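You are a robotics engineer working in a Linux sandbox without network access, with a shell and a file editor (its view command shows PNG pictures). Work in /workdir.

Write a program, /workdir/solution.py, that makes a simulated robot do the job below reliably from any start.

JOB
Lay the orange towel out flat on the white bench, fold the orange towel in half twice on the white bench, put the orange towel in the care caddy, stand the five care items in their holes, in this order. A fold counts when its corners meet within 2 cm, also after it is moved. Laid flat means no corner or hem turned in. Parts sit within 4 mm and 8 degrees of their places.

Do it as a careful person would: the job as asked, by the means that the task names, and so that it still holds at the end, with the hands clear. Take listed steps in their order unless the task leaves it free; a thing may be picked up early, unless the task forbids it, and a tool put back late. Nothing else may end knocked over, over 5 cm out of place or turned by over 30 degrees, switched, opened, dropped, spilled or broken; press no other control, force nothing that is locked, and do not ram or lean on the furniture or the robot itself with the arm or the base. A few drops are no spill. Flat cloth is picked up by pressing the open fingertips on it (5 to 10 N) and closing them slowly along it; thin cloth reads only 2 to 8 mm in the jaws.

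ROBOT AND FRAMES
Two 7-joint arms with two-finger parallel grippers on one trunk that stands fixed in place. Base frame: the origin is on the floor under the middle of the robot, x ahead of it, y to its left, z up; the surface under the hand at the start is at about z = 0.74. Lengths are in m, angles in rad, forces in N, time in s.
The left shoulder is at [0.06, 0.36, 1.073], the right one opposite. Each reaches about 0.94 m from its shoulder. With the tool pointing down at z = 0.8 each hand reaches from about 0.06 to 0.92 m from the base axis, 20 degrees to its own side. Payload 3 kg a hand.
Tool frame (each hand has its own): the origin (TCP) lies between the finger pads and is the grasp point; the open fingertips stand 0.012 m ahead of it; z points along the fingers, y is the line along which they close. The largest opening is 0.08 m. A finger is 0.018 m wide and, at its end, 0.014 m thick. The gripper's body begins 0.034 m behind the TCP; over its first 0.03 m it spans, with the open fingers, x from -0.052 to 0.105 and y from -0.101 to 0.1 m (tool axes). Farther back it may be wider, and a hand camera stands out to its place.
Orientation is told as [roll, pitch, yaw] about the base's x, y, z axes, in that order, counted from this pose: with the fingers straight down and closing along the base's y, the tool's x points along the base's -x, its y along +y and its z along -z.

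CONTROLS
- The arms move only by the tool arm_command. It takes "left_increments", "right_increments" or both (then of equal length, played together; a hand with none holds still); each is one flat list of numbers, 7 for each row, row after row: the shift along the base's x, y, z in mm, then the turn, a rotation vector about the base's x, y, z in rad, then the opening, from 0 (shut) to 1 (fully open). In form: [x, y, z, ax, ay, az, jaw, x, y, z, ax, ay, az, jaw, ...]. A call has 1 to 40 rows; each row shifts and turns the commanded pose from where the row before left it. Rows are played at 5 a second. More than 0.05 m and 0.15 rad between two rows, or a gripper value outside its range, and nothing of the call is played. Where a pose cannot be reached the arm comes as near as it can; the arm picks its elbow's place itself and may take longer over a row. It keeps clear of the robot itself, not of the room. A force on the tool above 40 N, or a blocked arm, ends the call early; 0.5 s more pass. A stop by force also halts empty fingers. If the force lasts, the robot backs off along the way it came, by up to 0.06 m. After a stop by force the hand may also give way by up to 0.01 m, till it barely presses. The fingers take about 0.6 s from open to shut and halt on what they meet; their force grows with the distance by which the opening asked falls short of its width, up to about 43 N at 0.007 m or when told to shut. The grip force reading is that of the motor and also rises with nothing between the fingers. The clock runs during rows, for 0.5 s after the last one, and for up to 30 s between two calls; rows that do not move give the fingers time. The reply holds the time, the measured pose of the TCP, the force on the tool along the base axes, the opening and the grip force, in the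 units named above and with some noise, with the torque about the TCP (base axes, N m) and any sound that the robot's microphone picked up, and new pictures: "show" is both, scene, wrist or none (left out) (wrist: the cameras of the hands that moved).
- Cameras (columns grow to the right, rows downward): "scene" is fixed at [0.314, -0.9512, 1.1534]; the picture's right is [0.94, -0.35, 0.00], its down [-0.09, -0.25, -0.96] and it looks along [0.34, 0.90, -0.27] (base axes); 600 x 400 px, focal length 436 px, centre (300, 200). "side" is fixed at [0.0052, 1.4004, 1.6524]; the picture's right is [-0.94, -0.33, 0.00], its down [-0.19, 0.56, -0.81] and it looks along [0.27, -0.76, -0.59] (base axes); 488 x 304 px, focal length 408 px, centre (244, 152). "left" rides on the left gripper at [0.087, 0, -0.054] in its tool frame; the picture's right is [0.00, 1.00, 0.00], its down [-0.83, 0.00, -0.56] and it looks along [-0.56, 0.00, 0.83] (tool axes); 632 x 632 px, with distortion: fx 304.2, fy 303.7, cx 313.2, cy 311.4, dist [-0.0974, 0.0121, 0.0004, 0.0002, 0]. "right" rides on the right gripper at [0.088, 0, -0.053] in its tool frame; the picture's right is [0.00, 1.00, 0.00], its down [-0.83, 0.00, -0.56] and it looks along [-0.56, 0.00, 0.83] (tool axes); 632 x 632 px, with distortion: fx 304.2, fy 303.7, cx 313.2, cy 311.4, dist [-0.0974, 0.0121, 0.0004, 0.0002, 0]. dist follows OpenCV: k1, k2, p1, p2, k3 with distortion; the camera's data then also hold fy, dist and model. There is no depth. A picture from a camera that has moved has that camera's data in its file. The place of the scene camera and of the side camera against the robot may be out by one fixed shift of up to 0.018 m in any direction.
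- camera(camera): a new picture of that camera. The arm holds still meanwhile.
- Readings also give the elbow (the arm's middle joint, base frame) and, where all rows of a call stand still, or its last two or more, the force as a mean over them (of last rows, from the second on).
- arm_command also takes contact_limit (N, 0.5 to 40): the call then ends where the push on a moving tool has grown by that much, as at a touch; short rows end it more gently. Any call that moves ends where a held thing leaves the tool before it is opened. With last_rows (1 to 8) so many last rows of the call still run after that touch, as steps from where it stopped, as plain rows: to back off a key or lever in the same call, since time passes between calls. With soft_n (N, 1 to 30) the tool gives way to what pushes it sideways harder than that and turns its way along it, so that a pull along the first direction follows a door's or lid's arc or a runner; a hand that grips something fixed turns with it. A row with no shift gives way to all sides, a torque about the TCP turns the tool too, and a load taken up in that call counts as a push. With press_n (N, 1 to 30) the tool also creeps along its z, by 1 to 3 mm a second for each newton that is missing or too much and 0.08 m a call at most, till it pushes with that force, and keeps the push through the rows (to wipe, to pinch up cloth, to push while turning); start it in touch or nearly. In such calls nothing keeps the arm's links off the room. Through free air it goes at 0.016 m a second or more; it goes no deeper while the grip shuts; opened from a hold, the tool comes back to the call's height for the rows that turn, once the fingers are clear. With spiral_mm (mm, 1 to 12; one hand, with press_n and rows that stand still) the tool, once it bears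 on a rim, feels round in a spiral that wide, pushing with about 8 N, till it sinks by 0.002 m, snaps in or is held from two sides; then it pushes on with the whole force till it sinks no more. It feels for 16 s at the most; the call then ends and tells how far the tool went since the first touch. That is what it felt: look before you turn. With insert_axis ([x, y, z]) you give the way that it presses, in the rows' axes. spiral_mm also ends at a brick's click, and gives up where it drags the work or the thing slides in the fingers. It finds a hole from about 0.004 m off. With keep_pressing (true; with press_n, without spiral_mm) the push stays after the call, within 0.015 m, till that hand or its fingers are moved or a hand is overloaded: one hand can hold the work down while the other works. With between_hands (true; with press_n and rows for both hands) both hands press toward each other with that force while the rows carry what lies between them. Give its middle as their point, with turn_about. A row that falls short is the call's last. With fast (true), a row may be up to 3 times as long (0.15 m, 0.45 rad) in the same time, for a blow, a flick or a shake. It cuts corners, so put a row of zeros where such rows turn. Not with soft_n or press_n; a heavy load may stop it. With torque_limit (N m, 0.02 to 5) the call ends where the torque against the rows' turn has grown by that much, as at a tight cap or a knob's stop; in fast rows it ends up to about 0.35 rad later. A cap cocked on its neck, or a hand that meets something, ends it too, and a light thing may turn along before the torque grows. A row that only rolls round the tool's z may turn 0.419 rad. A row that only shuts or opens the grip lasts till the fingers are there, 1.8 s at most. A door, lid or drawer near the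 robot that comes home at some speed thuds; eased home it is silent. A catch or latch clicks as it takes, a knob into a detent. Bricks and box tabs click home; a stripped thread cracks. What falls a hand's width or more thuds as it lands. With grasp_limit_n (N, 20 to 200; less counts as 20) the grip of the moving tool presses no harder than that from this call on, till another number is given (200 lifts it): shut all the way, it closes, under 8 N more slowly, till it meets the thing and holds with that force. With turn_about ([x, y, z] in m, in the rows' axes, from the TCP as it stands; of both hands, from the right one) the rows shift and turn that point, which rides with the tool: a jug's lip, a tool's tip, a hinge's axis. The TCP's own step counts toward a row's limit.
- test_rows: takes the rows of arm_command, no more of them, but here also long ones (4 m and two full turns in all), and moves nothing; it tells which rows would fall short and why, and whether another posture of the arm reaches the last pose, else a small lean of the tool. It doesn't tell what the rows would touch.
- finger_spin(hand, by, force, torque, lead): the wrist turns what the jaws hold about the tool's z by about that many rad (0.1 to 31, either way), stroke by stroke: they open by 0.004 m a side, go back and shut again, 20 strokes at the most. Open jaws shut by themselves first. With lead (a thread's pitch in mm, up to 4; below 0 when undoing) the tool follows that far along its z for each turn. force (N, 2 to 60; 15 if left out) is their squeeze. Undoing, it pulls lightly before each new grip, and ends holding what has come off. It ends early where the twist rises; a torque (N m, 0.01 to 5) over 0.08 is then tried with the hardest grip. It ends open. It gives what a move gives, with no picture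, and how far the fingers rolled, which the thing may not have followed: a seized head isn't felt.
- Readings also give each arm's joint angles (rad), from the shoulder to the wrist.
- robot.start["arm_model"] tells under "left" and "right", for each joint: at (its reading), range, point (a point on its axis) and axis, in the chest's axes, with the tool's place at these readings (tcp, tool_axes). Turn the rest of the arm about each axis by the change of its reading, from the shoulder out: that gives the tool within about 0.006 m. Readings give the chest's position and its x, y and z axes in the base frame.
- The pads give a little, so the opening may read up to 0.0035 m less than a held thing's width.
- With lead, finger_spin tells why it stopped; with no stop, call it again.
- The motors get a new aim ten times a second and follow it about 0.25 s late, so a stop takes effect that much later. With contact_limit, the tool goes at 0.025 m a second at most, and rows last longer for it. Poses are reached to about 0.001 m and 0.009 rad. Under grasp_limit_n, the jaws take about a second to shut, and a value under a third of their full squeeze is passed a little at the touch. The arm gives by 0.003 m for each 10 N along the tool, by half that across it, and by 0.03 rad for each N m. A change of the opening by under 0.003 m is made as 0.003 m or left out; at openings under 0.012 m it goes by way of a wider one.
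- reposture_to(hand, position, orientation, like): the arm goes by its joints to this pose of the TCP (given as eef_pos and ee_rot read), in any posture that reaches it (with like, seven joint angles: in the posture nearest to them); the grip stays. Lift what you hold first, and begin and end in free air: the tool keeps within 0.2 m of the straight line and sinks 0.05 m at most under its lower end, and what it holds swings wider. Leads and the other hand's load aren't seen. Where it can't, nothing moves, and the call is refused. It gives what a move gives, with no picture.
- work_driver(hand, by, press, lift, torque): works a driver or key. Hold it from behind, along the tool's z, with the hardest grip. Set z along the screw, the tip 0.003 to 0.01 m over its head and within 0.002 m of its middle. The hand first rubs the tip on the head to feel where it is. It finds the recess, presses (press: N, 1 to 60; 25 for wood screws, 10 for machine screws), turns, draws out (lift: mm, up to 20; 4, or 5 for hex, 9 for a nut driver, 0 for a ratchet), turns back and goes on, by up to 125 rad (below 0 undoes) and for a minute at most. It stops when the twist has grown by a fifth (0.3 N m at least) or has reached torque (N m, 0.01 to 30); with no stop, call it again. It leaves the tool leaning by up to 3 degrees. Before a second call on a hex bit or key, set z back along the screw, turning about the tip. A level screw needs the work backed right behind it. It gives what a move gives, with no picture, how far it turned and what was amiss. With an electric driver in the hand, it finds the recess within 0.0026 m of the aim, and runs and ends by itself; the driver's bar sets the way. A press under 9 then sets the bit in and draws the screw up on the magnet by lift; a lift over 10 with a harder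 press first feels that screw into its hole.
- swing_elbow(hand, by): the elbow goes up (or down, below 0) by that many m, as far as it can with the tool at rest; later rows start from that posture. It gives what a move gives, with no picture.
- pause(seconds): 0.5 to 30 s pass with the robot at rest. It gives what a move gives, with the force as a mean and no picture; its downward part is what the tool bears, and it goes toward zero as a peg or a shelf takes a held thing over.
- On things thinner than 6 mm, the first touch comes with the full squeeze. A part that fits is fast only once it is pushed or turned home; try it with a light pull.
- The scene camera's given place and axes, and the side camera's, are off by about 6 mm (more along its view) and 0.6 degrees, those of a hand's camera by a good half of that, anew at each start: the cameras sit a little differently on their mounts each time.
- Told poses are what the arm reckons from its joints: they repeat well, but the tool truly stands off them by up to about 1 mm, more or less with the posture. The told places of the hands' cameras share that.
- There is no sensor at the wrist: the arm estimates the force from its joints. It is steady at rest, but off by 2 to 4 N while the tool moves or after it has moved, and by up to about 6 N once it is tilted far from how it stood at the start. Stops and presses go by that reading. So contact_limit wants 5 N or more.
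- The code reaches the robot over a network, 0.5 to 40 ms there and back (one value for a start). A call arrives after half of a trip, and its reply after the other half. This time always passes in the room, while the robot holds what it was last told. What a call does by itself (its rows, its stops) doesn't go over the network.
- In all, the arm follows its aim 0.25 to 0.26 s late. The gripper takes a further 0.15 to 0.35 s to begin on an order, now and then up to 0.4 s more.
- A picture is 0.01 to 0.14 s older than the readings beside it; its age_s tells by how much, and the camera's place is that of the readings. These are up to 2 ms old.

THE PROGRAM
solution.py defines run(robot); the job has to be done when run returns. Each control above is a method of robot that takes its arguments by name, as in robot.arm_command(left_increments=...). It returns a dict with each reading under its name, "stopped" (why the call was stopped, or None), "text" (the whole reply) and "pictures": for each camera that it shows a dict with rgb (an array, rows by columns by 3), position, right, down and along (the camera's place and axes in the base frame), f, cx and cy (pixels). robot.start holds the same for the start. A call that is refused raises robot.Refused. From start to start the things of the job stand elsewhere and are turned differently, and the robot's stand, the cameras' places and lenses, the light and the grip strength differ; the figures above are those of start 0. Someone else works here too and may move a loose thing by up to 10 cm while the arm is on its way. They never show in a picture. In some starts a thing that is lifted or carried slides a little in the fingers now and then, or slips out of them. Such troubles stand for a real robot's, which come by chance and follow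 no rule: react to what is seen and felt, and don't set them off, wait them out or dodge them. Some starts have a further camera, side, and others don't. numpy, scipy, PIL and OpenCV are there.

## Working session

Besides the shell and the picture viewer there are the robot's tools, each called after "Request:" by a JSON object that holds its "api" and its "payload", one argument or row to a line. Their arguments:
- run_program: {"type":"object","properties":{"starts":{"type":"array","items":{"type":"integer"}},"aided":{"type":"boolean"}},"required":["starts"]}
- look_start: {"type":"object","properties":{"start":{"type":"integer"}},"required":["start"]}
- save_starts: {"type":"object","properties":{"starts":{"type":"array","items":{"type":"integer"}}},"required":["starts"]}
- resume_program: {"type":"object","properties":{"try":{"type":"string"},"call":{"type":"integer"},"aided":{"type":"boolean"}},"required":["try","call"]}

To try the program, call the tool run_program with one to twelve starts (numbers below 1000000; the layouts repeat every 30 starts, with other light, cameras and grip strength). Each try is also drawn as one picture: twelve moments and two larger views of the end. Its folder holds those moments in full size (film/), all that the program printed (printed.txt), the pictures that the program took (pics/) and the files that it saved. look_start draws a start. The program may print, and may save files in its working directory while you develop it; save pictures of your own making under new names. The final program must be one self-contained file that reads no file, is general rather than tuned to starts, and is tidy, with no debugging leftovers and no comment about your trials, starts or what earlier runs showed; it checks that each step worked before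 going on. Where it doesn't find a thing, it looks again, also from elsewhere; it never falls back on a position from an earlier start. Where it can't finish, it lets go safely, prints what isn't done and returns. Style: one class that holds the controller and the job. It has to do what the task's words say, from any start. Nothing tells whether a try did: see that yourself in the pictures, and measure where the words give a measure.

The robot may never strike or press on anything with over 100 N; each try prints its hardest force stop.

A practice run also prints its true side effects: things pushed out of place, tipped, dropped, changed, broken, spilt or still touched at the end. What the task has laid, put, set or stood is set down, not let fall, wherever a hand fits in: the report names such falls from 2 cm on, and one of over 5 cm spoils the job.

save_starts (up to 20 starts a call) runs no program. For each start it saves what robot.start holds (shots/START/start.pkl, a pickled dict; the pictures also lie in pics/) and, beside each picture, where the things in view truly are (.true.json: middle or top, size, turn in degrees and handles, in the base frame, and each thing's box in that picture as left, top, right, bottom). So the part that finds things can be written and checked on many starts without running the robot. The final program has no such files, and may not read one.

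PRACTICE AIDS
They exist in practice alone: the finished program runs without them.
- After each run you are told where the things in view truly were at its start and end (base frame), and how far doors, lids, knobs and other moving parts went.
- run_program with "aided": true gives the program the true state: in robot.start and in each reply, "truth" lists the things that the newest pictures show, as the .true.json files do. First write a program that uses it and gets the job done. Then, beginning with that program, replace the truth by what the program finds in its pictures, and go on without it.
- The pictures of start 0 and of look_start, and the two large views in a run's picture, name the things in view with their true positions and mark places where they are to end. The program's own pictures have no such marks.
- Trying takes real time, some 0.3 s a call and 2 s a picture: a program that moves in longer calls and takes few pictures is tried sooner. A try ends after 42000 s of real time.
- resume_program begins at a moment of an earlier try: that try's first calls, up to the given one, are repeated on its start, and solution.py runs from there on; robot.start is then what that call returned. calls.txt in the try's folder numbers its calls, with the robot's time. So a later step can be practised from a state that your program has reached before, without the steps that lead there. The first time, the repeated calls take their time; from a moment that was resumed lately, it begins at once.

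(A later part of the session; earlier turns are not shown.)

```bash
cd /workdir/dev; cat p0_head.py p1_motion.py
```

```text
"""Lay the orange towel flat, fold it twice, put it in the care caddy, and stand the care items in their holes."""
from collections import namedtuple
from contextlib import suppress
from itertools import combinations, permutations, product

import cv2
import numpy as np
from scipy.ndimage import gaussian_filter1d
from scipy.spatial.distance import cdist
from scipy.spatial.transform import Rotation

HANDS = ("left", "right")
OTHER = {"left": "right", "right": "left"}
SIDE = {"left": 1.0, "right": -1.0}
DOWN = np.diag([-1.0, 1.0, -1.0])       # tool axes with the fingers straight down
OPEN = 0.08                             # widest opening of the jaws
TIP = 0.012                             # fingertips ahead of the TCP
GIVE = 0.0003                           # how far the arm gives along the tool for each newton
BENCH_Z, BOARD_Z = 0.74, 0.748
CAMERA = np.array([0.087, 0.0, -0.054])  # a hand camera's place in its tool's axes
PIXEL = 0.001                           # cell of the top-down maps

TOWEL_LONG, TOWEL_SHORT = 0.392, 0.288
LAYER = 0.0015                          # thickness of the cloth
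OVERHANG = 0.022                        # a folded end juts this far over the bench's edge to be taken by its faces
FROM_CORNER, FROM_HEM = 0.017, 0.004    # a corner is pinched this far along its hem and this far inside it
FLAP = 0.018                            # so much of the cloth then stands between the fingers
PINCH_GAP = 0.036                       # opening of the jaws as they come down on cloth
HEM_SPAN, DIAGONAL_SPAN = 0.355, 0.438  # from hand to hand, with a long hem or a diagonal stretched between them
ELBOW_ROOM = 0.39                       # nearer to its shoulder than this, an arm is too folded to press gently

CADDY_SIZE = (0.316, 0.236)
CADDY_HEIGHT = 0.036
FLOOR_Z, RACK_Z = 0.744, 0.767          # the caddy's floor and the top of its rack
RACK_ALONG = (0.095, 0.155)             # near and far side of the rack, from the caddy's middle
HOLE_ALONG = 0.125

# parts: (from, to, width) up from the foot; grip: TCP under the top; hole: its place across the caddy and its width;
# mark: height of the telltale patch; low, high: that patch's log(red / green), log(blue / green) and log(brightness)
Item = namedtuple("Item", "name square parts grip hole mark low high")
ITEMS = (
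    Item("green solution bottle", False, ((0, 0.062, 0.036), (0.075, 0.092, 0.0185)), 0.005, (0.0877, 0.038),
         0.085, (-1.3, -0.3, -1.4), (-0.36, -0.03, 0.4)),
    Item("mini whitener bottle", False, ((0, 0.054, 0.027), (0.064, 0.08, 0.018)), 0.004, (0.0391, 0.0289),
         0.073, (-0.8, 0.26, -0.8), (-0.19, 0.75, 0.6)),
    Item("cedar block", True, ((0, 0.055, 0.032),), 0.006, (-0.0891, 0.0341),
         0.054, (0.25, -0.24, -0.45), (0.62, -0.03, 0.4)),
    Item("suede eraser", True, ((0.012, 0.05, 0.023), (0, 0.062, 0.022)), 0.008, (-0.0403, 0.0248),
         0.06, (0.015, -0.2, -0.2), (0.11, -0.095, 0.7)),
    Item("round dauber brush", False, ((0, 0.052, 0.0165), (0.058, 0.068, 0.021), (0.068, 0.085, 0.017)), 0.014,
         (-0.0007, 0.0189), 0.079, (-0.2, -0.3, -5.0), (0.3, 0.3, -1.15)),
)
BRUSH = ITEMS[-1]
WOOD = (0.11, -0.56, -1.1), (0.33, -0.2, 0.4)     # colour range of the brush's handle


def unit(v):
    v = np.asarray(v, float)
    return v / max(np.linalg.norm(v), 1e-9)


def dist(a, b):
    return float(np.linalg.norm(np.asarray(a) - np.asarray(b)))


def cross(a, b):
    return a[..., 0] * b[..., 1] - a[..., 1] * b[..., 0]


def perp(v):
    return np.array([-v[1], v[0]])


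def heading(v):
    return float(np.arctan2(v[1], v[0]))


def toward(angle):
    return np.array([np.cos(angle), np.sin(angle)])


def wrap(angle, period=2 * np.pi):
    return (angle + period / 2) % period - period / 2


def pose(xy, z, yaw=0.0, lean=(0.0, 0.0)):
    """A tool pose: place, the way the fingers lean (a level vector, its length in rad) and yaw."""
    return np.array([xy[0], xy[1], z, lean[0], lean[1], yaw], float)


def tilted(xy, z, yaw, tilt):
    """A pose turned about the line that the jaws close on; a positive tilt lowers the camera."""
    return pose(xy, z, yaw, tilt * toward(yaw))


def axes_of(p):
    return (Rotation.from_rotvec([p[4], -p[3], 0]) * Rotation.from_rotvec([0, 0, p[5]])).as_matrix() @ DOWN


class CaddyJob:
    def __init__(self, robot):
        self.robot = robot
        self.state = dict(robot.start)
        self.jaw = {h: min(self.width(h), OPEN) for h in HANDS}
        self.shoulder = {h: np.add(self.state["chest position"], robot.start["arm_model"][h]["point"][1])
                         for h in HANDS}
        self.mount = {h: np.zeros(3) for h in HANDS}    # true less told place of a hand camera, in its own axes
        self.twist = {h: 0.0 for h in HANDS}            # yaw of a hand less the heading of the hem that it holds
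        self.near_x = self.right_y = None               # edges of the bench
        self.caddy = None

    # ------------------------------------------------------------------ moving

    def call(self, control, **arguments):
        reply = getattr(self.robot, control)(**arguments)
        self.state.update(reply)
        return reply

    def width(self, hand):
        return self.state[hand + "_gripper_width"]

    def azimuth(self, hand, xy):
        return heading(np.asarray(xy[:2]) - self.shoulder[hand][:2])

    def middle_yaw(self, hand, xy):
        """The yaw at which the last joint stands in the middle of its range."""
        return self.azimuth(hand, xy) - SIDE[hand] * np.pi / 4

    def here(self, hand):
        place = np.array(self.state[hand + "_eef_pos"], float)
        axes = Rotation.from_euler("xyz", self.state[hand + "_ee_rot"]).as_matrix() @ DOWN
        lean = unit(axes[:2, 2]) * np.arccos(np.clip(-axes[2, 2], -1, 1))
        upright = Rotation.from_rotvec([-lean[1], lean[0], 0]).as_matrix() @ axes
        middle = self.middle_yaw(hand, place)
        return pose(place, place[2], middle + wrap(heading(-upright[:2, 0]) - middle), lean)

    def yaw_for(self, hand, xy, closing, like=None):
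        """The yaw that closes the jaws along a line: of the two, the one nearer to `like`."""
        like = self.azimuth(hand, xy) if like is None else like
        return like + wrap(heading(closing) - np.pi / 2 - like, np.pi)

    def allowed_yaw(self, hand, xy, yaw):
        middle = self.middle_yaw(hand, xy)
        return float(np.clip(yaw, middle - 2.5, middle + 2.5))

    def stretch(self, hand, xy, z, lean=0.0):
        """Distance from shoulder to wrist with the fingers leaning outward by that angle."""
        out = dist(xy[:2], self.shoulder[hand][:2]) - 0.207 * np.sin(lean) - 0.088 * np.cos(lean)
        up = z - self.shoulder[hand][2] + 0.207 * np.cos(lean) - 0.088 * np.sin(lean)
        return float(np.hypot(out, up))

    def reaches(self, hand, xy):
        """Whether the hand can stand upright on the bench there."""
        return 0.215 < self.stretch(hand, xy, BENCH_Z + TIP) < 0.708

    def aloft(self, hand, xy, z, yaw, lean=0.0):
        """A pose in the air, leaning as far as the reach needs."""
        limit = 0.675 if z > BENCH_Z + 0.06 else 0.708
        while lean < 0.7 and self.stretch(hand, xy, z, lean) > limit:
            lean += 0.02
        while lean > -0.5 and self.stretch(hand, xy, z, lean) < 0.225:
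            lean -= 0.02
        return pose(xy, z, self.allowed_yaw(hand, xy, yaw), lean * toward(self.azimuth(hand, xy)))

    def play(self, rows, **options):
        """Plays rows for one or both hands; False if a call was stopped."""
        for hand in rows:
            rows[hand] = [[*row[:6], min(row[6] / OPEN, 1.0)] for row in rows[hand]]
        for first in range(0, len(next(iter(rows.values()))), 40):
            lists = {h + "_increments": [float(v) for row in rows[h][first:first + 40] for v in row] for h in rows}
            if self.call("arm_command", **lists, **options)["stopped"]:
                return False
        return True

    def move(self, paths, step=0.045, rest=0, **options):
        """Takes hands through equally many poses each, in step; True if they all arrived."""
        rows = {h: [] for h in paths}
        at = {h: self.here(h) for h in paths}
        for goals in zip(*paths.values()):
            legs = {h: goal - at[h] for h, goal in zip(paths, goals)}
            count = max(max(np.linalg.norm(d[:3]) / step, (np.linalg.norm(d[3:5]) + abs(d[5])) / 0.14)
                        for d in legs.values())
            count = max(int(np.ceil(count)), 1)
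            for h, leg in legs.items():
                for _ in range(count):
                    before, at[h] = at[h], at[h] + leg / count
                    turn = Rotation.from_matrix(axes_of(at[h]) @ axes_of(before).T).as_rotvec()
                    rows[h].append([*(1000 * leg[:3] / count), *turn, self.jaw[h]])
        for h in paths:
            rows[h] += [[0] * 6 + [self.jaw[h]]] * rest
        return self.play(rows, **options) and all(
            dist(self.here(h)[:3], at[h][:3]) < 0.01 and dist(self.here(h)[3:], at[h][3:]) < 0.1 for h in paths)

    def go(self, hand, *poses, **options):
        return self.move({hand: poses}, **options)

    def raised(self, hand, by):
        return self.here(hand) + [0, 0, by, 0, 0, 0]

    def travel(self, hand, goal, height=BENCH_Z + 0.18):
        """Up to a safe height, across, and down to the goal."""
        start = self.here(hand)
        over = max(height, min(start[2], goal[2]))
        poses = [goal]
        if dist(start[:2], goal[:2]) > 0.03:
            poses = [np.r_[p[:2], over, p[3:]] for p in (start, goal) if p[2] < over - 0.005] + poses
        return self.go(hand, *poses)

    def set_jaws(self, hands, opening, rest=1):
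        for hand in hands:
            self.jaw[hand] = opening
        self.play({hand: [[0] * 6 + [opening]] * (1 + rest) for hand in hands})

    def reposture(self, hand, goal, like):
        """Takes an empty hand to a pose by its joints, in the posture nearest to the given one."""
        with suppress(self.robot.Refused):
            self.call("reposture_to", hand=hand, position=goal[:3].tolist(), like=[float(angle) for angle in like],
                      orientation=Rotation.from_matrix(axes_of(goal) @ DOWN).as_euler("xyz").tolist())

    def station(self, hand, goal):
        """Takes an empty hand to a pose in free air; by its joints if the way is barred or the elbow has wandered off."""
        def unfold(at):
            azimuth = self.azimuth(hand, at)
            self.reposture(hand, at, [azimuth, -0.3, 0.0, 2.3, 0.0, 1.1, azimuth - at[5]])

        self.jaw[hand] = OPEN
        if not self.travel(hand, goal) and self.here(hand)[2] > BENCH_Z + 0.15:
            unfold(goal)
        joints = self.state[hand + "_joint angles"]
        if abs(joints[2]) > 0.6 or joints[5] < 0:
            unfold(self.here(hand))

    def park(self, hand, far=False):
        """Takes a hand up and to its own side, out of the other's way."""
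        goal = pose((0.42, -0.52 if hand == "right" else 0.66 if far else 0.3), 1.1)
        if dist(self.here(hand), goal) > 0.03:
            self.station(hand, goal)

    # ------------------------------------------------------------------ seeing

    def snap(self, hand):
        picture = dict(self.call("camera", camera=hand)["pictures"][hand])
        picture["axes"] = np.array([picture["right"], picture["down"], picture["along"]], float)
        picture["position"] = picture["position"] + self.mount[hand] @ picture["axes"]
        picture["lens"] = np.array([[picture["f"], 0, picture["cx"] - 0.5],
                                    [0, picture.get("fy", picture["f"]), picture["cy"] - 0.5], [0, 0, 1]])
        picture["dist"] = np.array(picture.get("dist", np.zeros(5)), float)
        return picture

    def look_down(self, hand, xy, height):
        """A picture from above, with the point in the middle of the part that the fingers leave free."""
        self.station(hand, pose((xy[0] + 0.06, xy[1]), BENCH_Z + height - 0.03, 0.0, (-0.3, 0.0)))
        return self.snap(hand)

    @staticmethod
    def project(picture, points):
        """Pixels of points in the base frame; far outside the picture for those that it cannot show."""
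        local = (np.asarray(points, float) - picture["position"]) @ picture["axes"].T
        depth = np.maximum(local[..., 2], 1e-3)
        x, y = local[..., 0] / depth, local[..., 1] / depth
        k1, k2, p1, p2, k3 = picture["dist"]
        r2 = np.minimum(x * x + y * y, 3.5)
        gain = 1 + r2 * (k1 + r2 * (k2 + r2 * k3))
        u = x * gain + 2 * p1 * x * y + p2 * (r2 + 2 * x * x)
        v = y * gain + 2 * p2 * x * y + p1 * (r2 + 2 * y * y)
        lens = picture["lens"]
        return np.stack([lens[0, 0] * u + lens[0, 2], lens[1, 1] * v + lens[1, 2]], -1)

    def pixels(self, picture, points):
        return np.clip(np.rint(self.project(picture, points)), 0, len(picture["rgb"]) - 1).astype(int)

    @staticmethod
    def sight_lines(picture, pixels):
        """Directions of pixels in the camera's axes, at unit depth."""
        flat = cv2.undistortPointsIter(np.array(pixels, float).reshape(-1, 1, 2), picture["lens"], picture["dist"],
                                       None, None, (cv2.TERM_CRITERIA_COUNT, 30, 0))[:, 0]
        return np.c_[flat, np.ones(len(flat))]

    def top_down(self, picture, low, high, z, image=None, cell=PIXEL):
        """The picture laid on a level plane between two corners: rows run along x, columns along y."""
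        x, y = np.meshgrid(np.arange(low[0], high[0], cell), np.arange(low[1], high[1], cell), indexing="ij")
        pixels = self.project(picture, np.stack([x, y, np.full_like(x, z)], -1)).astype(np.float32)
        return cv2.remap(picture["rgb"] if image is None else image, pixels[..., 0], pixels[..., 1], cv2.INTER_LINEAR)

    @staticmethod
    def balanced(picture):
        """The picture's colours as parts of the bench's white."""
        rgb = cv2.GaussianBlur(picture["rgb"], (0, 0), 0.8).astype(np.float32) + 3
        free = rgb[:380].reshape(-1, 3)
        return rgb / np.median(free[free.min(1) > np.percentile(free.min(1), 70)], axis=0)

    @staticmethod
    def largest(mask):
        count, labels, stats, _ = cv2.connectedComponentsWithStats(mask.astype(np.uint8))
        return labels == 1 + np.argmax(stats[1:, 4]) if count > 1 else np.zeros(mask.shape, bool)

    @staticmethod
    def opened(mask, size):
        disc = cv2.getStructuringElement(cv2.MORPH_ELLIPSE, (size, size))
        return cv2.morphologyEx(mask.astype(np.uint8), cv2.MORPH_OPEN, disc) > 0

    @staticmethod
    def closed(mask, size):
        disc = cv2.getStructuringElement(cv2.MORPH_ELLIPSE, (size, size))
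        return cv2.morphologyEx(mask.astype(np.uint8), cv2.MORPH_CLOSE, disc) > 0

    def calibrate(self, hand, picture):
        """Finds how the camera sits on its mount from where it shows the black pads of the open fingers."""
        value = cv2.GaussianBlur(picture["rgb"], (0, 0), 1).max(2).astype(float)
        pads = []
        for left in (110, 370):
            window = value[350:510, left:left + 160]
            dark, light = np.percentile(window, [5, 50])
            rows, columns = np.nonzero(self.largest(self.opened(window < 0.6 * dark + 0.4 * light, 5)))
            pads.append((left + columns.mean(), 350 + rows.mean(), len(rows)))
        pads = np.array(pads)
        lines = self.sight_lines(picture, pads[:, :2])
        spacing = lines[1, 0] - lines[0, 0]
        fill = pads[:, 2] / spacing ** 2 / (picture["f"] / 304.2) ** 2
        if np.abs(fill / 3400 - 1).max() > 0.1 or abs(lines[1, 1] - lines[0, 1]) > 0.02:
            return False
        self.mount[hand] = 0.094 * np.array([0.0, 0.417, 1.0]) - 0.094 * 0.945 / spacing * lines.mean(0)
        return True

    def find_bench(self, picture):
        """The near and the right edge of the bench top."""
        low = np.array([0.1, -0.85])
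        view = cv2.GaussianBlur(self.top_down(picture, low, (0.8, 0.0), BENCH_Z), (0, 0), 1.5).astype(float) + 1
        value = view.mean(2)
        tint = view / value[..., None]
        pale = (value > 0.8 * np.percentile(value, 85)) & (np.ptp(tint, axis=2) < 0.35)
        white, level = np.median(tint[pale], axis=0), np.median(value[pale])
        top = self.largest(self.opened((np.abs(tint - white).max(2) < 0.09) & (value > 0.62 * level), 15))
        across, along = top.sum(1) > 100, top.sum(0) > 100
        if not (across.any() and along.any()):
            return False
        self.near_x = low[0] + PIXEL * np.percentile(top[:, along].argmax(0), 30)
        self.right_y = low[1] + PIXEL * np.percentile(top[across].argmax(1), 30)
        return True

    def measure_edge(self):
        """The bench's right edge once more, from close by: things are taken there with little room to spare."""
        low = np.array([self.near_x + 0.2, self.right_y - 0.025])
        view = self.top_down(self.look_down("right", low + 0.025, 0.18), low, low + 0.05, BENCH_Z)
        profile = gaussian_filter1d(np.median(view.min(2), axis=0), 1.0, order=1)
        if profile.max() > 5:
            self.right_y = low[1] + PIXEL * np.argmax(profile)

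    def find_caddy(self, picture):
        """Middle and direction of the caddy, from the teal that the picture shows both at its foot and at its rim."""
        low, high = np.array([self.near_x, self.right_y]), (self.near_x + 0.7, self.right_y + 1.0)
        rgb = 150 * self.balanced(picture)
        teal = (rgb[..., 1] > 1.17 * rgb[..., 0]) & (rgb[..., 1] > 0.85 * rgb[..., 2]) & (rgb[..., 0] < 100)
        tray = self.closed(self.largest(self.opened(teal, 3)), 5) | self.opened(rgb.max(2) < 75, 3)
        tray[380:] = False
        tray = (255 * tray).astype(np.uint8)
        both = [self.top_down(picture, low, high, BENCH_Z + z, tray) > 127 for z in (0.0, CADDY_HEIGHT)]
        cells = np.argwhere(self.largest(self.opened(self.closed(both[0] & both[1], 9), 15)))
        if len(cells) < 100:
            return False
        middle, sides, angle = cv2.minAreaRect(cells.astype(np.float32))
        if np.abs(PIXEL * np.sort(sides)[::-1] - CADDY_SIZE).max() > 0.015:
            return False
        angle = wrap(np.radians(angle) + (0 if sides[0] > sides[1] else np.pi / 2), np.pi)
        self.caddy = {"middle": low + PIXEL * np.array(middle), "along": toward(angle)}
        return True

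    def caddy_point(self, along, across):
        return self.caddy["middle"] + along * self.caddy["along"] + across * perp(self.caddy["along"])

    def wall_y(self):
        """How far the caddy stands out to the right."""
        return min(self.caddy_point(s * CADDY_SIZE[0] / 2, -CADDY_SIZE[1] / 2)[1] for s in (-1, 1))

    def look_for_caddy(self):
        for dx, dy in ((0.2, 0.58), (0.25, 0.45), (0.15, 0.7), (0.3, 0.35)):
            if self.find_caddy(self.look_down("left", (self.near_x + dx, self.right_y + dy), 0.42)):
                return
        raise RuntimeError("the caddy was not found")

    def look_for_bench(self):
        if not any(self.find_bench(self.look_down("right", xy, 0.5)) for xy in ((0.5, -0.3), (0.42, -0.4), (0.55, -0.15))):
            raise RuntimeError("the bench was not found")

    def survey(self):
        """Calibrates both hand cameras over bare bench, and finds the bench and the caddy."""
        self.park("left")
        self.look_for_bench()
        for hand, across, look in (("right", 0.28, self.measure_edge), ("left", 0.6, self.look_for_caddy)):
            for dx, dy in ((0.0, 0.0), (0.02, -0.07), (0.02, 0.07)):
                self.travel(hand, tilted((self.near_x + 0.36 + dx, self.right_y + across + dy), 0.9, 0.0, -0.15))
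                if self.calibrate(hand, self.snap(hand)):
                    break
            look()
            self.park(hand)
```

```bash
cd /workdir/dev; sed -n 1,260p p2_towel.py
```

```text
    # ------------------------------------------------------------------ the towel in pictures

    def orange(self, image):
        """The largest patch that has the towel's colour."""
        red, green, blue = cv2.GaussianBlur(image.astype(np.float32) + 4, (0, 0), 0.7).transpose(2, 0, 1)
        return self.largest(self.opened((red > 1.25 * green) & (red > 1.55 * blue) & (green > 0.9 * blue), 3))

    def outline(self, picture, around=None, radius=1.0, z=BENCH_Z + 0.002):
        """The towel's outline on the bench as points a millimetre apart, counterclockwise; or None."""
        low = np.array([self.near_x + 0.003, self.right_y + 0.003])
        high = np.array([self.near_x + 0.77, self.caddy["middle"][1] + 0.1])
        if around is not None:
            low, high = np.maximum(low, around - radius), np.minimum(high, around + radius)
        if (high - low).min() < 0.01:
            return None
        cloth = self.orange(self.top_down(picture, low, high, z))
        if cloth.sum() < 400:
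            return None
        contours = cv2.findContours(cloth.astype(np.uint8), cv2.RETR_EXTERNAL, cv2.CHAIN_APPROX_NONE)[0]
        points = gaussian_filter1d(low + PIXEL * max(contours, key=len)[:, 0, ::-1], 1.5, axis=0, mode="wrap")
        points = np.vstack([points, points[:1]])
        run = np.r_[0, np.cumsum(np.linalg.norm(np.diff(points, axis=0), axis=1))]
        marks = np.arange(0, run[-1], 0.001)
        points = np.c_[np.interp(marks, run, points[:, 0]), np.interp(marks, run, points[:, 1])]
        return points if self.area(points) > 0 else points[::-1]

    @staticmethod
    def area(outline):
        return cross(outline, np.roll(outline, -1, 0)).sum() / 2

    @staticmethod
    def tip_at(outline, index, stretch=slice(6, 38)):
        """Describes the outline at a vertex: the two edges that meet there, and how much like a bare corner it is."""
        edges = []
        for way in (1, -1):
            points = outline[(index + way * np.arange(400)) % len(outline)]
            middle = points[stretch].mean(0)
            direction = np.linalg.svd(points[stretch] - middle, full_matrices=False)[2][0]
            direction *= np.sign(direction @ (middle - points[0]))
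            length = 20
            while length < 390 and np.abs(cross(points[5:length + 5] - points[5], unit(
                    points[length + 4] - points[5]))).max() < 0.0018 + 2e-5 * length:
                length += 3
            edges.append((middle, direction, length / 1000))
        (m1, d1, l1), (m2, d2, l2) = edges
        angle = np.degrees(np.arccos(np.clip(d1 @ d2, -1, 1)))
        apex = m1 + d1 * cross(m2 - m1, d2) / cross(d1, d2) if 40 < angle < 140 else outline[index]
        blunt = np.linalg.norm(outline - apex, axis=1).min()
        fault = abs(angle - 90) / 8 + max(blunt - 0.003, 0) / 0.002 + max(0.06 - min(l1, l2), 0) / 0.02
        return {"index": index, "point": apex if blunt < 0.007 else outline[index], "blunt": blunt, "angle": angle,
                "apex": apex, "edges": (d1, d2), "lengths": (l1, l2), "inward": unit(d1 + d2), "fault": fault,
                "clean": blunt < 0.009 and abs(angle - 90) < 11}

    def tips(self, outline):
        """All places where the outline turns sharply outward."""
        ahead, behind = np.roll(outline, -16, 0) - outline, outline - np.roll(outline, 16, 0)
        turn = np.arctan2(cross(behind, ahead), (behind * ahead).sum(1))
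        peak = np.max([np.roll(turn, k) for k in range(-18, 19)], axis=0)
        return [self.tip_at(outline, i) for i in np.flatnonzero((turn >= peak) & (turn > 0.6))]

    def corners(self, outline):
        """The corners of a roughly rectangular outline: near left, near right, far right, far left."""
        angle = wrap(np.radians(cv2.minAreaRect((outline / PIXEL).astype(np.float32))[2]), np.pi / 2)
        diagonals = [toward(angle + turn) for turn in (np.pi - 0.6, np.pi + 0.6, -0.6, 0.6)]
        return [self.tip_at(outline, np.argmax(outline @ diagonal), slice(18, 70)) for diagonal in diagonals]

    def look_at_towel(self):
        """The whole outline from above, looking from other places if it isn't seen."""
        near, left = self.place_for_towel()
        middle = np.array([near + 0.13, left - 0.2])
        for shift in ((0.0, 0.0), (0.12, 0.0), (-0.05, 0.15)):
            outline = self.outline(self.look_down("right", middle + shift, 0.48))
            if outline is not None:
                return outline
        raise RuntimeError("the towel was not found")

    def place_for_towel(self):
        """Where the near hem and the left edge of the flat towel go: on the bench, and in easy reach of both hands."""
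        left = self.wall_y() - 0.032
        near = self.near_x + 0.03
        while dist((near + FLAP, left - TOWEL_LONG + FROM_CORNER), self.shoulder["right"][:2]) < ELBOW_ROOM:
            near += 0.005
        return near, left

    def openness(self, outline):
        return self.area(outline) / (TOWEL_LONG * TOWEL_SHORT)

    def lies_flat(self, outline, slack=1.0):
        """Whether the outline is the towel's whole rectangle, with no corner or hem turned in."""
        corners = self.corners(outline)
        points = np.array([corner["point"] for corner in corners])
        sides = np.linalg.norm(np.roll(points, -1, 0) - points, axis=1) - [TOWEL_LONG, TOWEL_SHORT] * 2
        return (np.abs(sides).max() < 0.012 * slack and self.openness(outline) > 0.995 - 0.012 * slack
                and all(c["blunt"] < 0.008 * slack and abs(c["angle"] - 90) < 8 * slack for c in corners))

    def near_hem(self, outline):
        """The ends of the near long hem, one for each hand, if the towel is open enough to be taken by it."""
        ends = dict(zip(HANDS, self.corners(outline)))
        if self.openness(outline) > 0.75 and dist(ends["left"]["point"], ends["right"]["point"]) > TOWEL_LONG - 0.09:
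            if all(self.grip_at(h, ends[h], ends[OTHER[h]]["point"]) for h in HANDS):
                return ends
        return None

    def next_corner(self, outline, anchor):
        """The tip at the other end of the long hem that runs from the anchor, or None."""
        best, best_score = None, -np.inf
        for tip in self.tips(outline):
            offset = anchor - tip["point"]
            aim = tip["edges"][int(offset[0] > 0)] @ unit(offset)
            if (60 < tip["angle"] < 150 and TOWEL_SHORT + 0.015 < np.linalg.norm(offset) < TOWEL_LONG + 0.01
                    and abs(offset[0]) > 0.12 and aim > np.cos(0.45 if tip["angle"] < 115 else 0.3)
                    and self.grip_at("right", tip, anchor)):
                score = 10 * offset[1] - min(tip["fault"], 3)
                if score > best_score:
                    best, best_score = tip, score
        return best

    @staticmethod
    def notch(outline, tip, anchor):
        """Where another hem crosses the one from the tip to the anchor, and the ways that the two go on; or None."""
        way = 1 if tip["point"][0] > anchor[0] else -1
        points = outline[(tip["index"] + way * np.arange(260)) % len(outline)]
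        ahead, behind = points[32:] - points[16:-16], points[16:-16] - points[:-32]
        turn = way * np.arctan2(cross(behind, ahead), (behind * ahead).sum(1))
        k = np.argmin(turn)
        return (points[k + 16], unit(behind[k]), -unit(ahead[k])) if turn[k] < -0.5 else None

    def hem_line(self, picture, start, direction):
        """How plainly a hem shows as a thin dark line on the cloth, from near a point on, in about that direction."""
        low, cell = start - 0.09, 0.0005
        view = self.top_down(picture, low, start + 0.09, BENCH_Z + 0.003, cell=cell)
        shade = np.log(view[..., 0].astype(np.float32) + 4)
        dark = cv2.GaussianBlur(shade, (0, 0), 4) - cv2.GaussianBlur(shade, (0, 0), 1.2)
        dark *= cv2.distanceTransform(self.orange(view).astype(np.uint8), cv2.DIST_L2, 3) > 10
        best = 0.0
        for turn, shift in product(np.arange(-0.4, 0.4, 0.025), np.arange(-0.008, 0.008, cell)):
            line = start + shift * perp(direction) + np.outer(np.arange(0.01, 0.05, 0.001), toward(heading(direction) + turn))
            rows, columns = np.rint((line - low) / cell).astype(int).T
            best = max(best, np.percentile(dark[rows, columns], 30))
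        return best

    def lies_on_top(self, outline, tip, anchor):
        """Whether the hem from the tip to the anchor runs over the layer that crosses it, not under it."""
        notch = self.notch(outline, tip, anchor)
        if notch is None:
            return True
        point, own, crossing = notch
        picture = self.look_down("right", point - 0.035 * unit(own + crossing), 0.17)
        return self.hem_line(picture, point, own) > self.hem_line(picture, point, crossing)

    # ------------------------------------------------------------------ handling cloth

    def holds_cloth(self, hand):
        return self.jaw[hand] == 0 and 0.0012 < self.width(hand) < 0.015

    def grip_at(self, hand, tip, partner=None):
        """How a hand can pinch a tip, or None: the spot, the line that the jaws close on, and the way into the cloth.

        A corner is taken by the hem that runs to the partner if there is room, a narrow tip by its middle.
        """
        grips = [(tip["point"] + 0.02 * tip["inward"], tip["inward"], tip["inward"])]
        if tip["angle"] > 68:
            merits = tip["lengths"] if partner is None else [edge @ (partner - tip["point"]) for edge in tip["edges"]]
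            first = int(np.argmax(merits))
            grips = []
            for along, sign in ((tip["edges"][first], 1), (tip["edges"][1 - first], -1)):
                inside = perp(along) * np.sign(perp(along) @ tip["inward"])
                grips += [(tip["point"] + (FROM_CORNER + more) * along + FROM_HEM * inside, sign * along, inside)
                          for more in (0.0, 0.008, 0.016, 0.024)]
        return next((grip for grip in grips if self.can_pinch(hand, grip)), None)

    def can_pinch(self, hand, grip):
        """Whether the hand gets there, with both fingers on the bench and clear of the caddy."""
        spot, along, _ = grip
        for side in (-1, 1):
            finger = spot + side * (PINCH_GAP / 2 + 0.018) * perp(along)
            offset = finger - self.caddy["middle"]
            local = np.abs([offset @ self.caddy["along"], cross(self.caddy["along"], offset)])
            if (local < np.divide(CADDY_SIZE, 2) + 0.018).all():
                return False
        return self.reaches(hand, spot) and spot[0] > self.near_x + 0.01 and spot[1] > self.right_y + 0.005

    def facing(self, hand, xy, along):
        """The yaw at which the hem in a hand's jaws runs that way."""
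        middle = self.middle_yaw(hand, xy)
        return self.allowed_yaw(hand, xy, middle + wrap(heading(along) + self.twist[hand] - middle))

    def hover(self, hand, grip):
        spot, along, _ = grip
        self.twist[hand] = 0.0 if abs(wrap(heading(along) - self.middle_yaw(hand, spot))) < 1.9 else np.pi
        self.jaw[hand] = PINCH_GAP
        return self.travel(hand, self.aloft(hand, spot, BENCH_Z + 0.1, self.facing(hand, spot, along)), BENCH_Z + 0.15)

    def press(self, hands, layers=1):
        """Lowers the fingertips from just over the cloth until each hand presses with 5 to 10 N."""
        idle = {h: self.state[h + "_force"][2] for h in hands}
        drops = {h: self.here(h)[2] - (BENCH_Z + TIP + LAYER * layers - 0.0005) for h in hands}
        for count in (6, 2, 2, 2):
            if not self.play({h: [[0, 0, -1000 * drops[h] / count, 0, 0, 0, self.jaw[h]]] * count
                              + [[0] * 6 + [self.jaw[h]]] * 2 for h in hands}):
                return
            missing = {h: 7.5 - (self.state[h + "_force"][2] - idle[h]) for h in hands}
            if all(abs(force) < 2.5 for force in missing.values()):
                return
            drops = {h: min(force, 7.0) * GIVE for h, force in missing.items()}

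    def pinch(self, grips, layers=1):
        """Presses the open fingertips on the cloth, closes them slowly along it and lifts it a little."""
        hands = list(grips)
        self.jaw.update(dict.fromkeys(hands, PINCH_GAP))
        if self.move({h: [pose(grip[0], BENCH_Z + z, self.here(h)[5]) for z in (0.055, TIP + 0.012)]
                      for h, grip in grips.items()}, step=0.02, rest=1):
            self.press(hands, layers)
            self.play({h: [[0] * 6 + [gap] for gap in np.linspace(PINCH_GAP, 0.008, 4)[1:]] for h in hands})
            self.set_jaws(hands, 0.0)
            self.move({h: [self.raised(h, 0.016)] for h in hands}, step=0.01, rest=1)
        self.let_go([h for h in hands if not self.holds_cloth(h)])

    def let_go(self, hands):
        if hands:
            self.set_jaws(hands, 0.045)
            self.move({h: [self.aloft(h, self.here(h), self.here(h)[2] + 0.08, self.here(h)[5])] for h in hands}, step=0.03)

    def take(self, tips, partner=None):
        """Pinches the cloth at a tip for each hand, after a close look to see that the tips are still there."""
        grips = {h: self.grip_at(h, tip, tips[OTHER[h]]["point"] if len(tips) > 1 else partner) for h, tip in tips.items()}
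        if not (all(grips.values()) and all(self.hover(h, grips[h]) for h in tips)):
            return False
        for deeper in (0.0, 0.004, 0.01, 0.018):
            now = {}
            for hand, tip in tips.items():
                if not self.holds_cloth(hand):
                    outline = self.outline(self.snap(hand), tip["point"], 0.08)
                    if outline is None or np.linalg.norm(outline - tip["point"], axis=1).min() > 0.03:
                        return False
                    shifts = [seen["point"] - tip["point"] for seen in self.tips(outline)
                              if dist(seen["point"], tip["point"]) < 0.02 and seen["inward"] @ tip["inward"] > 0.95
                              and max(seen["fault"], tip["fault"]) < 3]
                    spot, along, inside = grips[hand]
                    inward = deeper * inside if tip["clean"] else (deeper + 0.008) * tip["inward"]
                    now[hand] = (spot + sum(shifts[:1]) + inward, along, inside)
            if not all(self.can_pinch(h, grip) for h, grip in now.items()):
                return False
            self.pinch(now)
            if all(self.holds_cloth(h) for h in tips):
                return True
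        return False

    def shake(self, hands):
        """Shakes the hanging towel out, so that bent hems and corners fall straight, and lets it come to rest."""
        strokes = [-70, 0] + [140, 0, -140, 0] * 2 + [120, 0, -80, 0, 30] + [0] * 10
        self.play({h: [[dx, 0, 0, 0, 0, 0, self.jaw[h]] for dx in strokes] for h in hands}, fast=True)
        return all(self.holds_cloth(h) for h in hands)

    def put_down(self):
        """Lowers whatever cloth the hands still hold on the free part of the bench, and lets go."""
        near, left = self.place_for_towel()
        spots = {"left": (near + 0.05, left - 0.07), "right": (near + 0.05, left - 0.3)}
        holding = [h for h in HANDS if self.holds_cloth(h)]
        level = [h for h in holding if np.linalg.norm(self.here(h)[3:5]) > 1.0]
```

```bash
cd /workdir/dev; sed -n 261,500p p2_towel.py
```

```text
        if any(self.here(h)[2] > BENCH_Z + 0.06 for h in holding):
            self.move({h: [self.aloft(h, spots[h], BENCH_Z + 0.04, self.here(h)[5])] for h in holding}, step=0.03)
        self.let_go([h for h in HANDS if self.jaw[h] == 0])
        for hand in level:      # the towel may have caught on the back of the hand, which is therefore turned down
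            self.park(OTHER[hand])
            xy = (near + 0.12, left - 0.22)
            self.go(hand, tilted(xy, BENCH_Z + 0.2, self.azimuth(hand, xy) - SIDE[hand] * np.pi, -0.7))
            self.shake([hand])

    # ------------------------------------------------------------------ laying the towel flat

    def hanging_spot(self):
        return np.array([0.52, min(self.wall_y() - 0.1, -0.12), 1.47])

    @staticmethod
    def level(hand, point, back=0.0, turn=0.0):
        """A pose with the fingers nearly level and pointing across the bench, so far short of a point."""
        yaw = -SIDE[hand] * (1.3 - turn)
        return tilted(point[:2] - back * toward(yaw), point[2], yaw, 1.3)

    def lowest_line(self, picture, spot):
        """The sight line to the lowest point of the towel that hangs under a spot, or None."""
        sure = self.orange(picture["rgb"][:345])
        if sure.sum() < 150:
            return None
        red, green, blue = self.balanced(picture)[:345].transpose(2, 0, 1)      # seen edge on, the cloth is paler
        labels = cv2.connectedComponents((sure | (red > 1.04 * green) & (red > 1.2 * blue)).astype(np.uint8))[1]
        cloth = (labels == labels[sure][0]) & (cv2.distanceTransform((~sure).astype(np.uint8), cv2.DIST_L2, 3) < 60)
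        lines = self.sight_lines(picture, np.argwhere(cloth)[:, ::-1]) @ picture["axes"]
        offset = spot[:2] - picture["position"][:2]
        lines *= (offset @ offset / np.maximum(lines[:, :2] @ offset, 1e-6))[:, None]
        bottom = lines[np.argmin(lines[:, 2])]
        near = lines[(np.linalg.norm(lines - bottom, axis=1) < 0.03) & (lines[:, 2] < bottom[2] + 0.015)]
        return np.r_[near[:, :2].mean(0), bottom[2]]

    def lowest_point(self, hand):
        """Where the towel in the other hand ends, from two pictures side by side; or None."""
        spot, sights = self.hanging_spot(), []
        height = spot[2] - 0.38
        for side in (-1, 1, -1, 1):
            self.go(hand, self.level(hand, np.array([spot[0] + 0.06 * side, spot[1], height + 0.03]), 0.17),
                    rest=2 if sights else 15)
            picture = self.snap(hand)
            line = self.lowest_line(picture, spot)
            if line is None:
                height, sights = min(height + 0.1, spot[2] - 0.22), []
                continue
            sights.append((picture["position"], line))
            height = np.clip(picture["position"][2] + line[2], max(height - 0.04, spot[2] - 0.48), spot[2] - 0.22)
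            if len(sights) > 1:
                (a, u), (b, v) = sights[-2:]
                ends = a + u * cross(b - a, v) / cross(u, v), b + v * cross(b - a, u) / cross(u, v)
                if dist(*ends) < 0.035 and dist(ends[0][:2], spot[:2]) < 0.15:
                    return min(ends, key=lambda end: end[2])
        return None

    def take_lowest(self, hand):
        """The other hand lets the towel hang, and this one takes its lowest corner."""
        holder, spot = OTHER[hand], self.hanging_spot()
        self.jaw[hand], self.twist[hand] = OPEN, 0.0
        if self.here(holder)[2] < BENCH_Z + 0.3:
            self.go(holder, self.aloft(holder, self.here(holder), BENCH_Z + 0.4, self.here(holder)[5]))
        waiting = self.level(hand, spot - [0, 0, 0.33], 0.24)
        if hand == "left":                          # on a straight way there its wrist may flip over
            self.set_jaws([hand], OPEN, rest=0)
            self.reposture(hand, waiting, [0.85, -0.25, -0.1, 2.4, 1.95, 0.6, -2.25])
        for turn in (0.0, 0.8, 0.4, 0.0, 0.8):      # a corner that faces the hand broadside slips out of the jaws
            if not turn:                            # shaken just over the bench, it cannot be flung off it
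                if not (self.move({holder: [self.level(holder, spot + [0.03, 0, -0.2])], hand: [waiting]})
                        and self.shake([holder])):
                    break
            if not (self.go(holder, self.level(holder, spot, turn=turn)) and self.holds_cloth(holder)):
                break
            tip = self.lowest_point(hand)
            if tip is not None and tip[2] > BENCH_Z + 0.2:
                grip = tip + [0, 0, 0.016]
                self.go(hand, self.level(hand, grip, 0.08), self.level(hand, grip, -0.002), step=0.025)
                self.set_jaws([hand], 0.0)
                if self.holds_cloth(hand):
                    return True
                self.set_jaws([hand], OPEN)
                self.go(hand, self.level(hand, grip, 0.22))
        return False

    def hand_over(self, hand):
        """Of two hands that hold the towel one above the other, the lower goes up and the upper lets go."""
        spot, other = self.hanging_spot(), OTHER[hand]
        self.move({hand: [self.level(hand, spot - [0, 0, z], back) for z, back in ((0.2, 0.04), (0.05, 0.0))],
                   other: [self.level(other, spot - [0, 0, z], 0.14) for z in (0.05, 0.18)]})
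        self.set_jaws([other], OPEN)

    def spread(self, span, hang, end, way, height=0.03):
        """Both hands lift the towel `span` apart so that it hangs by `hang`, shake it out and draw it along x.

        The left hand stops at `end`, at that height.
        """
        y = {"left": end[1], "right": end[1] - span}
        start = max(end[0] - way * (hang - height + 0.09), 0.29)
        while self.stretch("left", (start, y["left"]), BENCH_Z + hang + 0.05, 0.7) > 0.69:
            start -= 0.005

        def carry(*points, **options):
            return self.move({h: [self.aloft(h, (x, y[h]), BENCH_Z + z, self.facing(h, (end[0], y[h]), (0, -SIDE[h])))
                                  for x, z in points] for h in HANDS}, **options)

        if self.here("left")[2] < BENCH_Z + 0.15:
            self.move({h: [self.aloft(h, self.here(h), BENCH_Z + 0.15, self.here(h)[5])] for h in HANDS})
        if not (carry((0.47, hang + 0.14)) and self.shake(HANDS)):
            return False
        carry((start, hang + 0.05), step=0.03, rest=6)
        return carry((start, hang + 0.015), (start + 0.06 * way, hang - 0.012), (end[0] - 0.02 * way, height + 0.005),
                     (end[0], height), step=0.02) and all(self.holds_cloth(h) for h in HANDS)

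    def lay_by_hem(self, span, way):
        near, left = self.place_for_towel()
        end = (near + (FLAP if way < 0 else TOWEL_SHORT - FLAP), left - FROM_CORNER)
        if self.spread(span, TOWEL_SHORT - FLAP, end, way):
            self.let_go(HANDS)

    def apart(self):
        return dist(self.here("left")[:3], self.here("right")[:3])

    def take_middle(self):
        """The right hand pinches the towel far from its edges: for one that offers no tip, or lies in the caddy."""
        outline, along, options = self.look_at_towel(), self.caddy["along"], []
        polygon = (outline[::4] / PIXEL).astype(np.float32)
        for spot in product(*(np.arange(low, high, 0.01) for low, high in zip(outline.min(0), outline.max(0)))):
            grip, offset = (np.array(spot), perp(along), None), spot - self.caddy_point(-0.03, 0)
            inside = max(abs(offset @ along), abs(cross(along, offset))) < 0.075 and self.reaches("right", spot)
            if inside or self.can_pinch("right", grip):
                options.append((cv2.pointPolygonTest(polygon, tuple(grip[0] / PIXEL), True), grip, 6 if inside else 2))
        if options:
            _, grip, layers = max(options, key=lambda option: option[0])
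            self.park("left", far=True)
            if self.hover("right", grip):
                self.pinch({"right": grip}, layers)
        return self.holds_cloth("right")

    def take_diagonal(self, outline):
        """From any heap: what hangs lowest is a corner, and what hangs lowest from a corner is the opposite one."""
        middle = outline.mean(0)
        tips = [tip for tip in self.tips(outline) if self.grip_at("right", tip)]
        tips.sort(key=lambda tip: min(tip["fault"], 3) - 15 * dist(tip["point"], middle)
                  + 5 * (dist(tip["point"], self.shoulder["right"][:2]) < ELBOW_ROOM - 0.02))
        if not (any(self.take({"right": tip}) for tip in tips[:2]) or self.take_middle()):
            return False
        if not self.take_lowest("left"):
            return False
        self.hand_over("left")
        return self.take_lowest("right")

    def take_fold(self, outline):
        """The right hand pinches the right end of the fold that the towel was laid by."""
        edge = outline[np.abs(outline[:, 1] - self.right_y - 0.04) < 0.002]
        for deeper in (0.014, 0.024) if len(edge) else ():
            grip = (edge[np.argmin(edge[:, 0])] + [deeper, 0], np.array([0.0, 1.0]), None)
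            if not self.holds_cloth("right") and self.can_pinch("right", grip) and self.hover("right", grip):
                self.pinch({"right": grip})
        return self.holds_cloth("right")

    def open_out(self, outline):
        """Lays the towel by a diagonal, turning it over until a long hem from the left hand lies on top; then by that hem."""
        near, left = self.place_for_towel()
        holding, span = self.take_diagonal(outline), DIAGONAL_SPAN
        for way in (-1, 1, -1, 1):
            end = (max(near - 0.02, self.near_x + 0.05) if way < 0 else near + 0.29, left - 0.01)
            if not (holding and self.spread(span, 0.235, end, way)):
                return
            self.let_go(["right"])
            outline, anchor = self.look_at_towel(), self.here("left")[:2]
            tip = self.next_corner(outline, anchor)
            if tip is not None and self.lies_on_top(outline, tip, anchor):
                if self.take({"right": tip}, anchor):
                    self.lay_by_hem(min(self.apart(), HEM_SPAN), 1)
                return
            if tip is not None and way < 0 and self.take_fold(outline):
                span = self.apart()
            else:
                holding, span = self.take_lowest("right"), DIAGONAL_SPAN

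    def brush(self, start, end, heights):
        """A stroke with the shut fingers of the right hand, their tips at these heights over the bench along its way."""
        end = np.array([end[0], min(end[1], self.wall_y() - 0.028)])
        yaw = self.yaw_for("right", end, self.caddy["along"], 1.0)
        stroke = [pose(xy, BENCH_Z + TIP + z, yaw) for xy, z in zip(np.linspace(start, end, len(heights)), heights)]
        up = np.array([0, 0, 0.02, 0, 0, 0])
        self.jaw["right"] = 0.0
        if self.reaches("right", end) and self.travel("right", stroke[0] + up, BENCH_Z + 0.075):
            self.go("right", *stroke, stroke[-1] + up, step=0.012)

    def uncurl(self, corner):
        """Strokes a corner flat with the open fingers, then arches it a little between them, against its curl."""
        inward, gap = corner["inward"], 0.03
        yaw = self.yaw_for("right", corner["apex"], inward, self.middle_yaw("right", corner["apex"]))
        self.jaw["right"] = gap
        self.travel("right", self.aloft("right", corner["apex"] + 0.03 * inward, BENCH_Z + 0.1, yaw), BENCH_Z + 0.1)
        outline = self.outline(self.snap("right"), corner["apex"], 0.09)
        if outline is None:
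            return
        seen = self.tip_at(outline, np.argmin(outline @ inward), slice(18, 60))
        spot = seen["apex"] + (0.008 + gap / 2) * inward
        stroke = [pose(spot + back * inward, BENCH_Z + TIP + z, yaw) for back, z in ((0.045, 0.03), (0.045, 0.004), (0.0, 0.004))]
        if (seen["blunt"] < 0.025 and self.can_pinch("right", (spot, perp(inward), None))
                and self.go("right", *stroke, step=0.012, rest=1)):
            self.press(["right"])
            self.play({"right": [[0] * 6 + [gap - less] for less in (0, 0.005, 0.01, 0.01, 0.005, 0, 0)]})
        self.go("right", self.raised("right", 0.04), step=0.015)

    def lay_flat(self):
        """Opens the towel out and lays it by a long hem again and again until it lies flat; returns its outline."""
        relaid, way = 0, 1
        for _ in range(20):
            self.put_down()
            self.park("left")
            outline = self.look_at_towel()
            if self.lies_flat(outline, 2.5):
                for corner in self.corners(outline):
                    self.uncurl(corner)
                outline = self.look_at_towel()
                if self.lies_flat(outline) and self.near_hem(outline):
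                    return outline
            ends = self.near_hem(outline) if relaid < (9 if self.openness(outline) > 0.95 else 4) else None
            relaid = relaid + 1 if ends else 0
            if ends is None:
                self.open_out(outline)
                way = 1
            elif self.take(ends):
                clean = all(tip["clean"] for tip in ends.values())
                way = -1 if clean and (way > 0 or self.openness(outline) > 0.97 and relaid % 3) else 1
                self.lay_by_hem(min(self.apart() + 0.015 * clean, HEM_SPAN), way)
        raise RuntimeError("the towel could not be laid flat")
```

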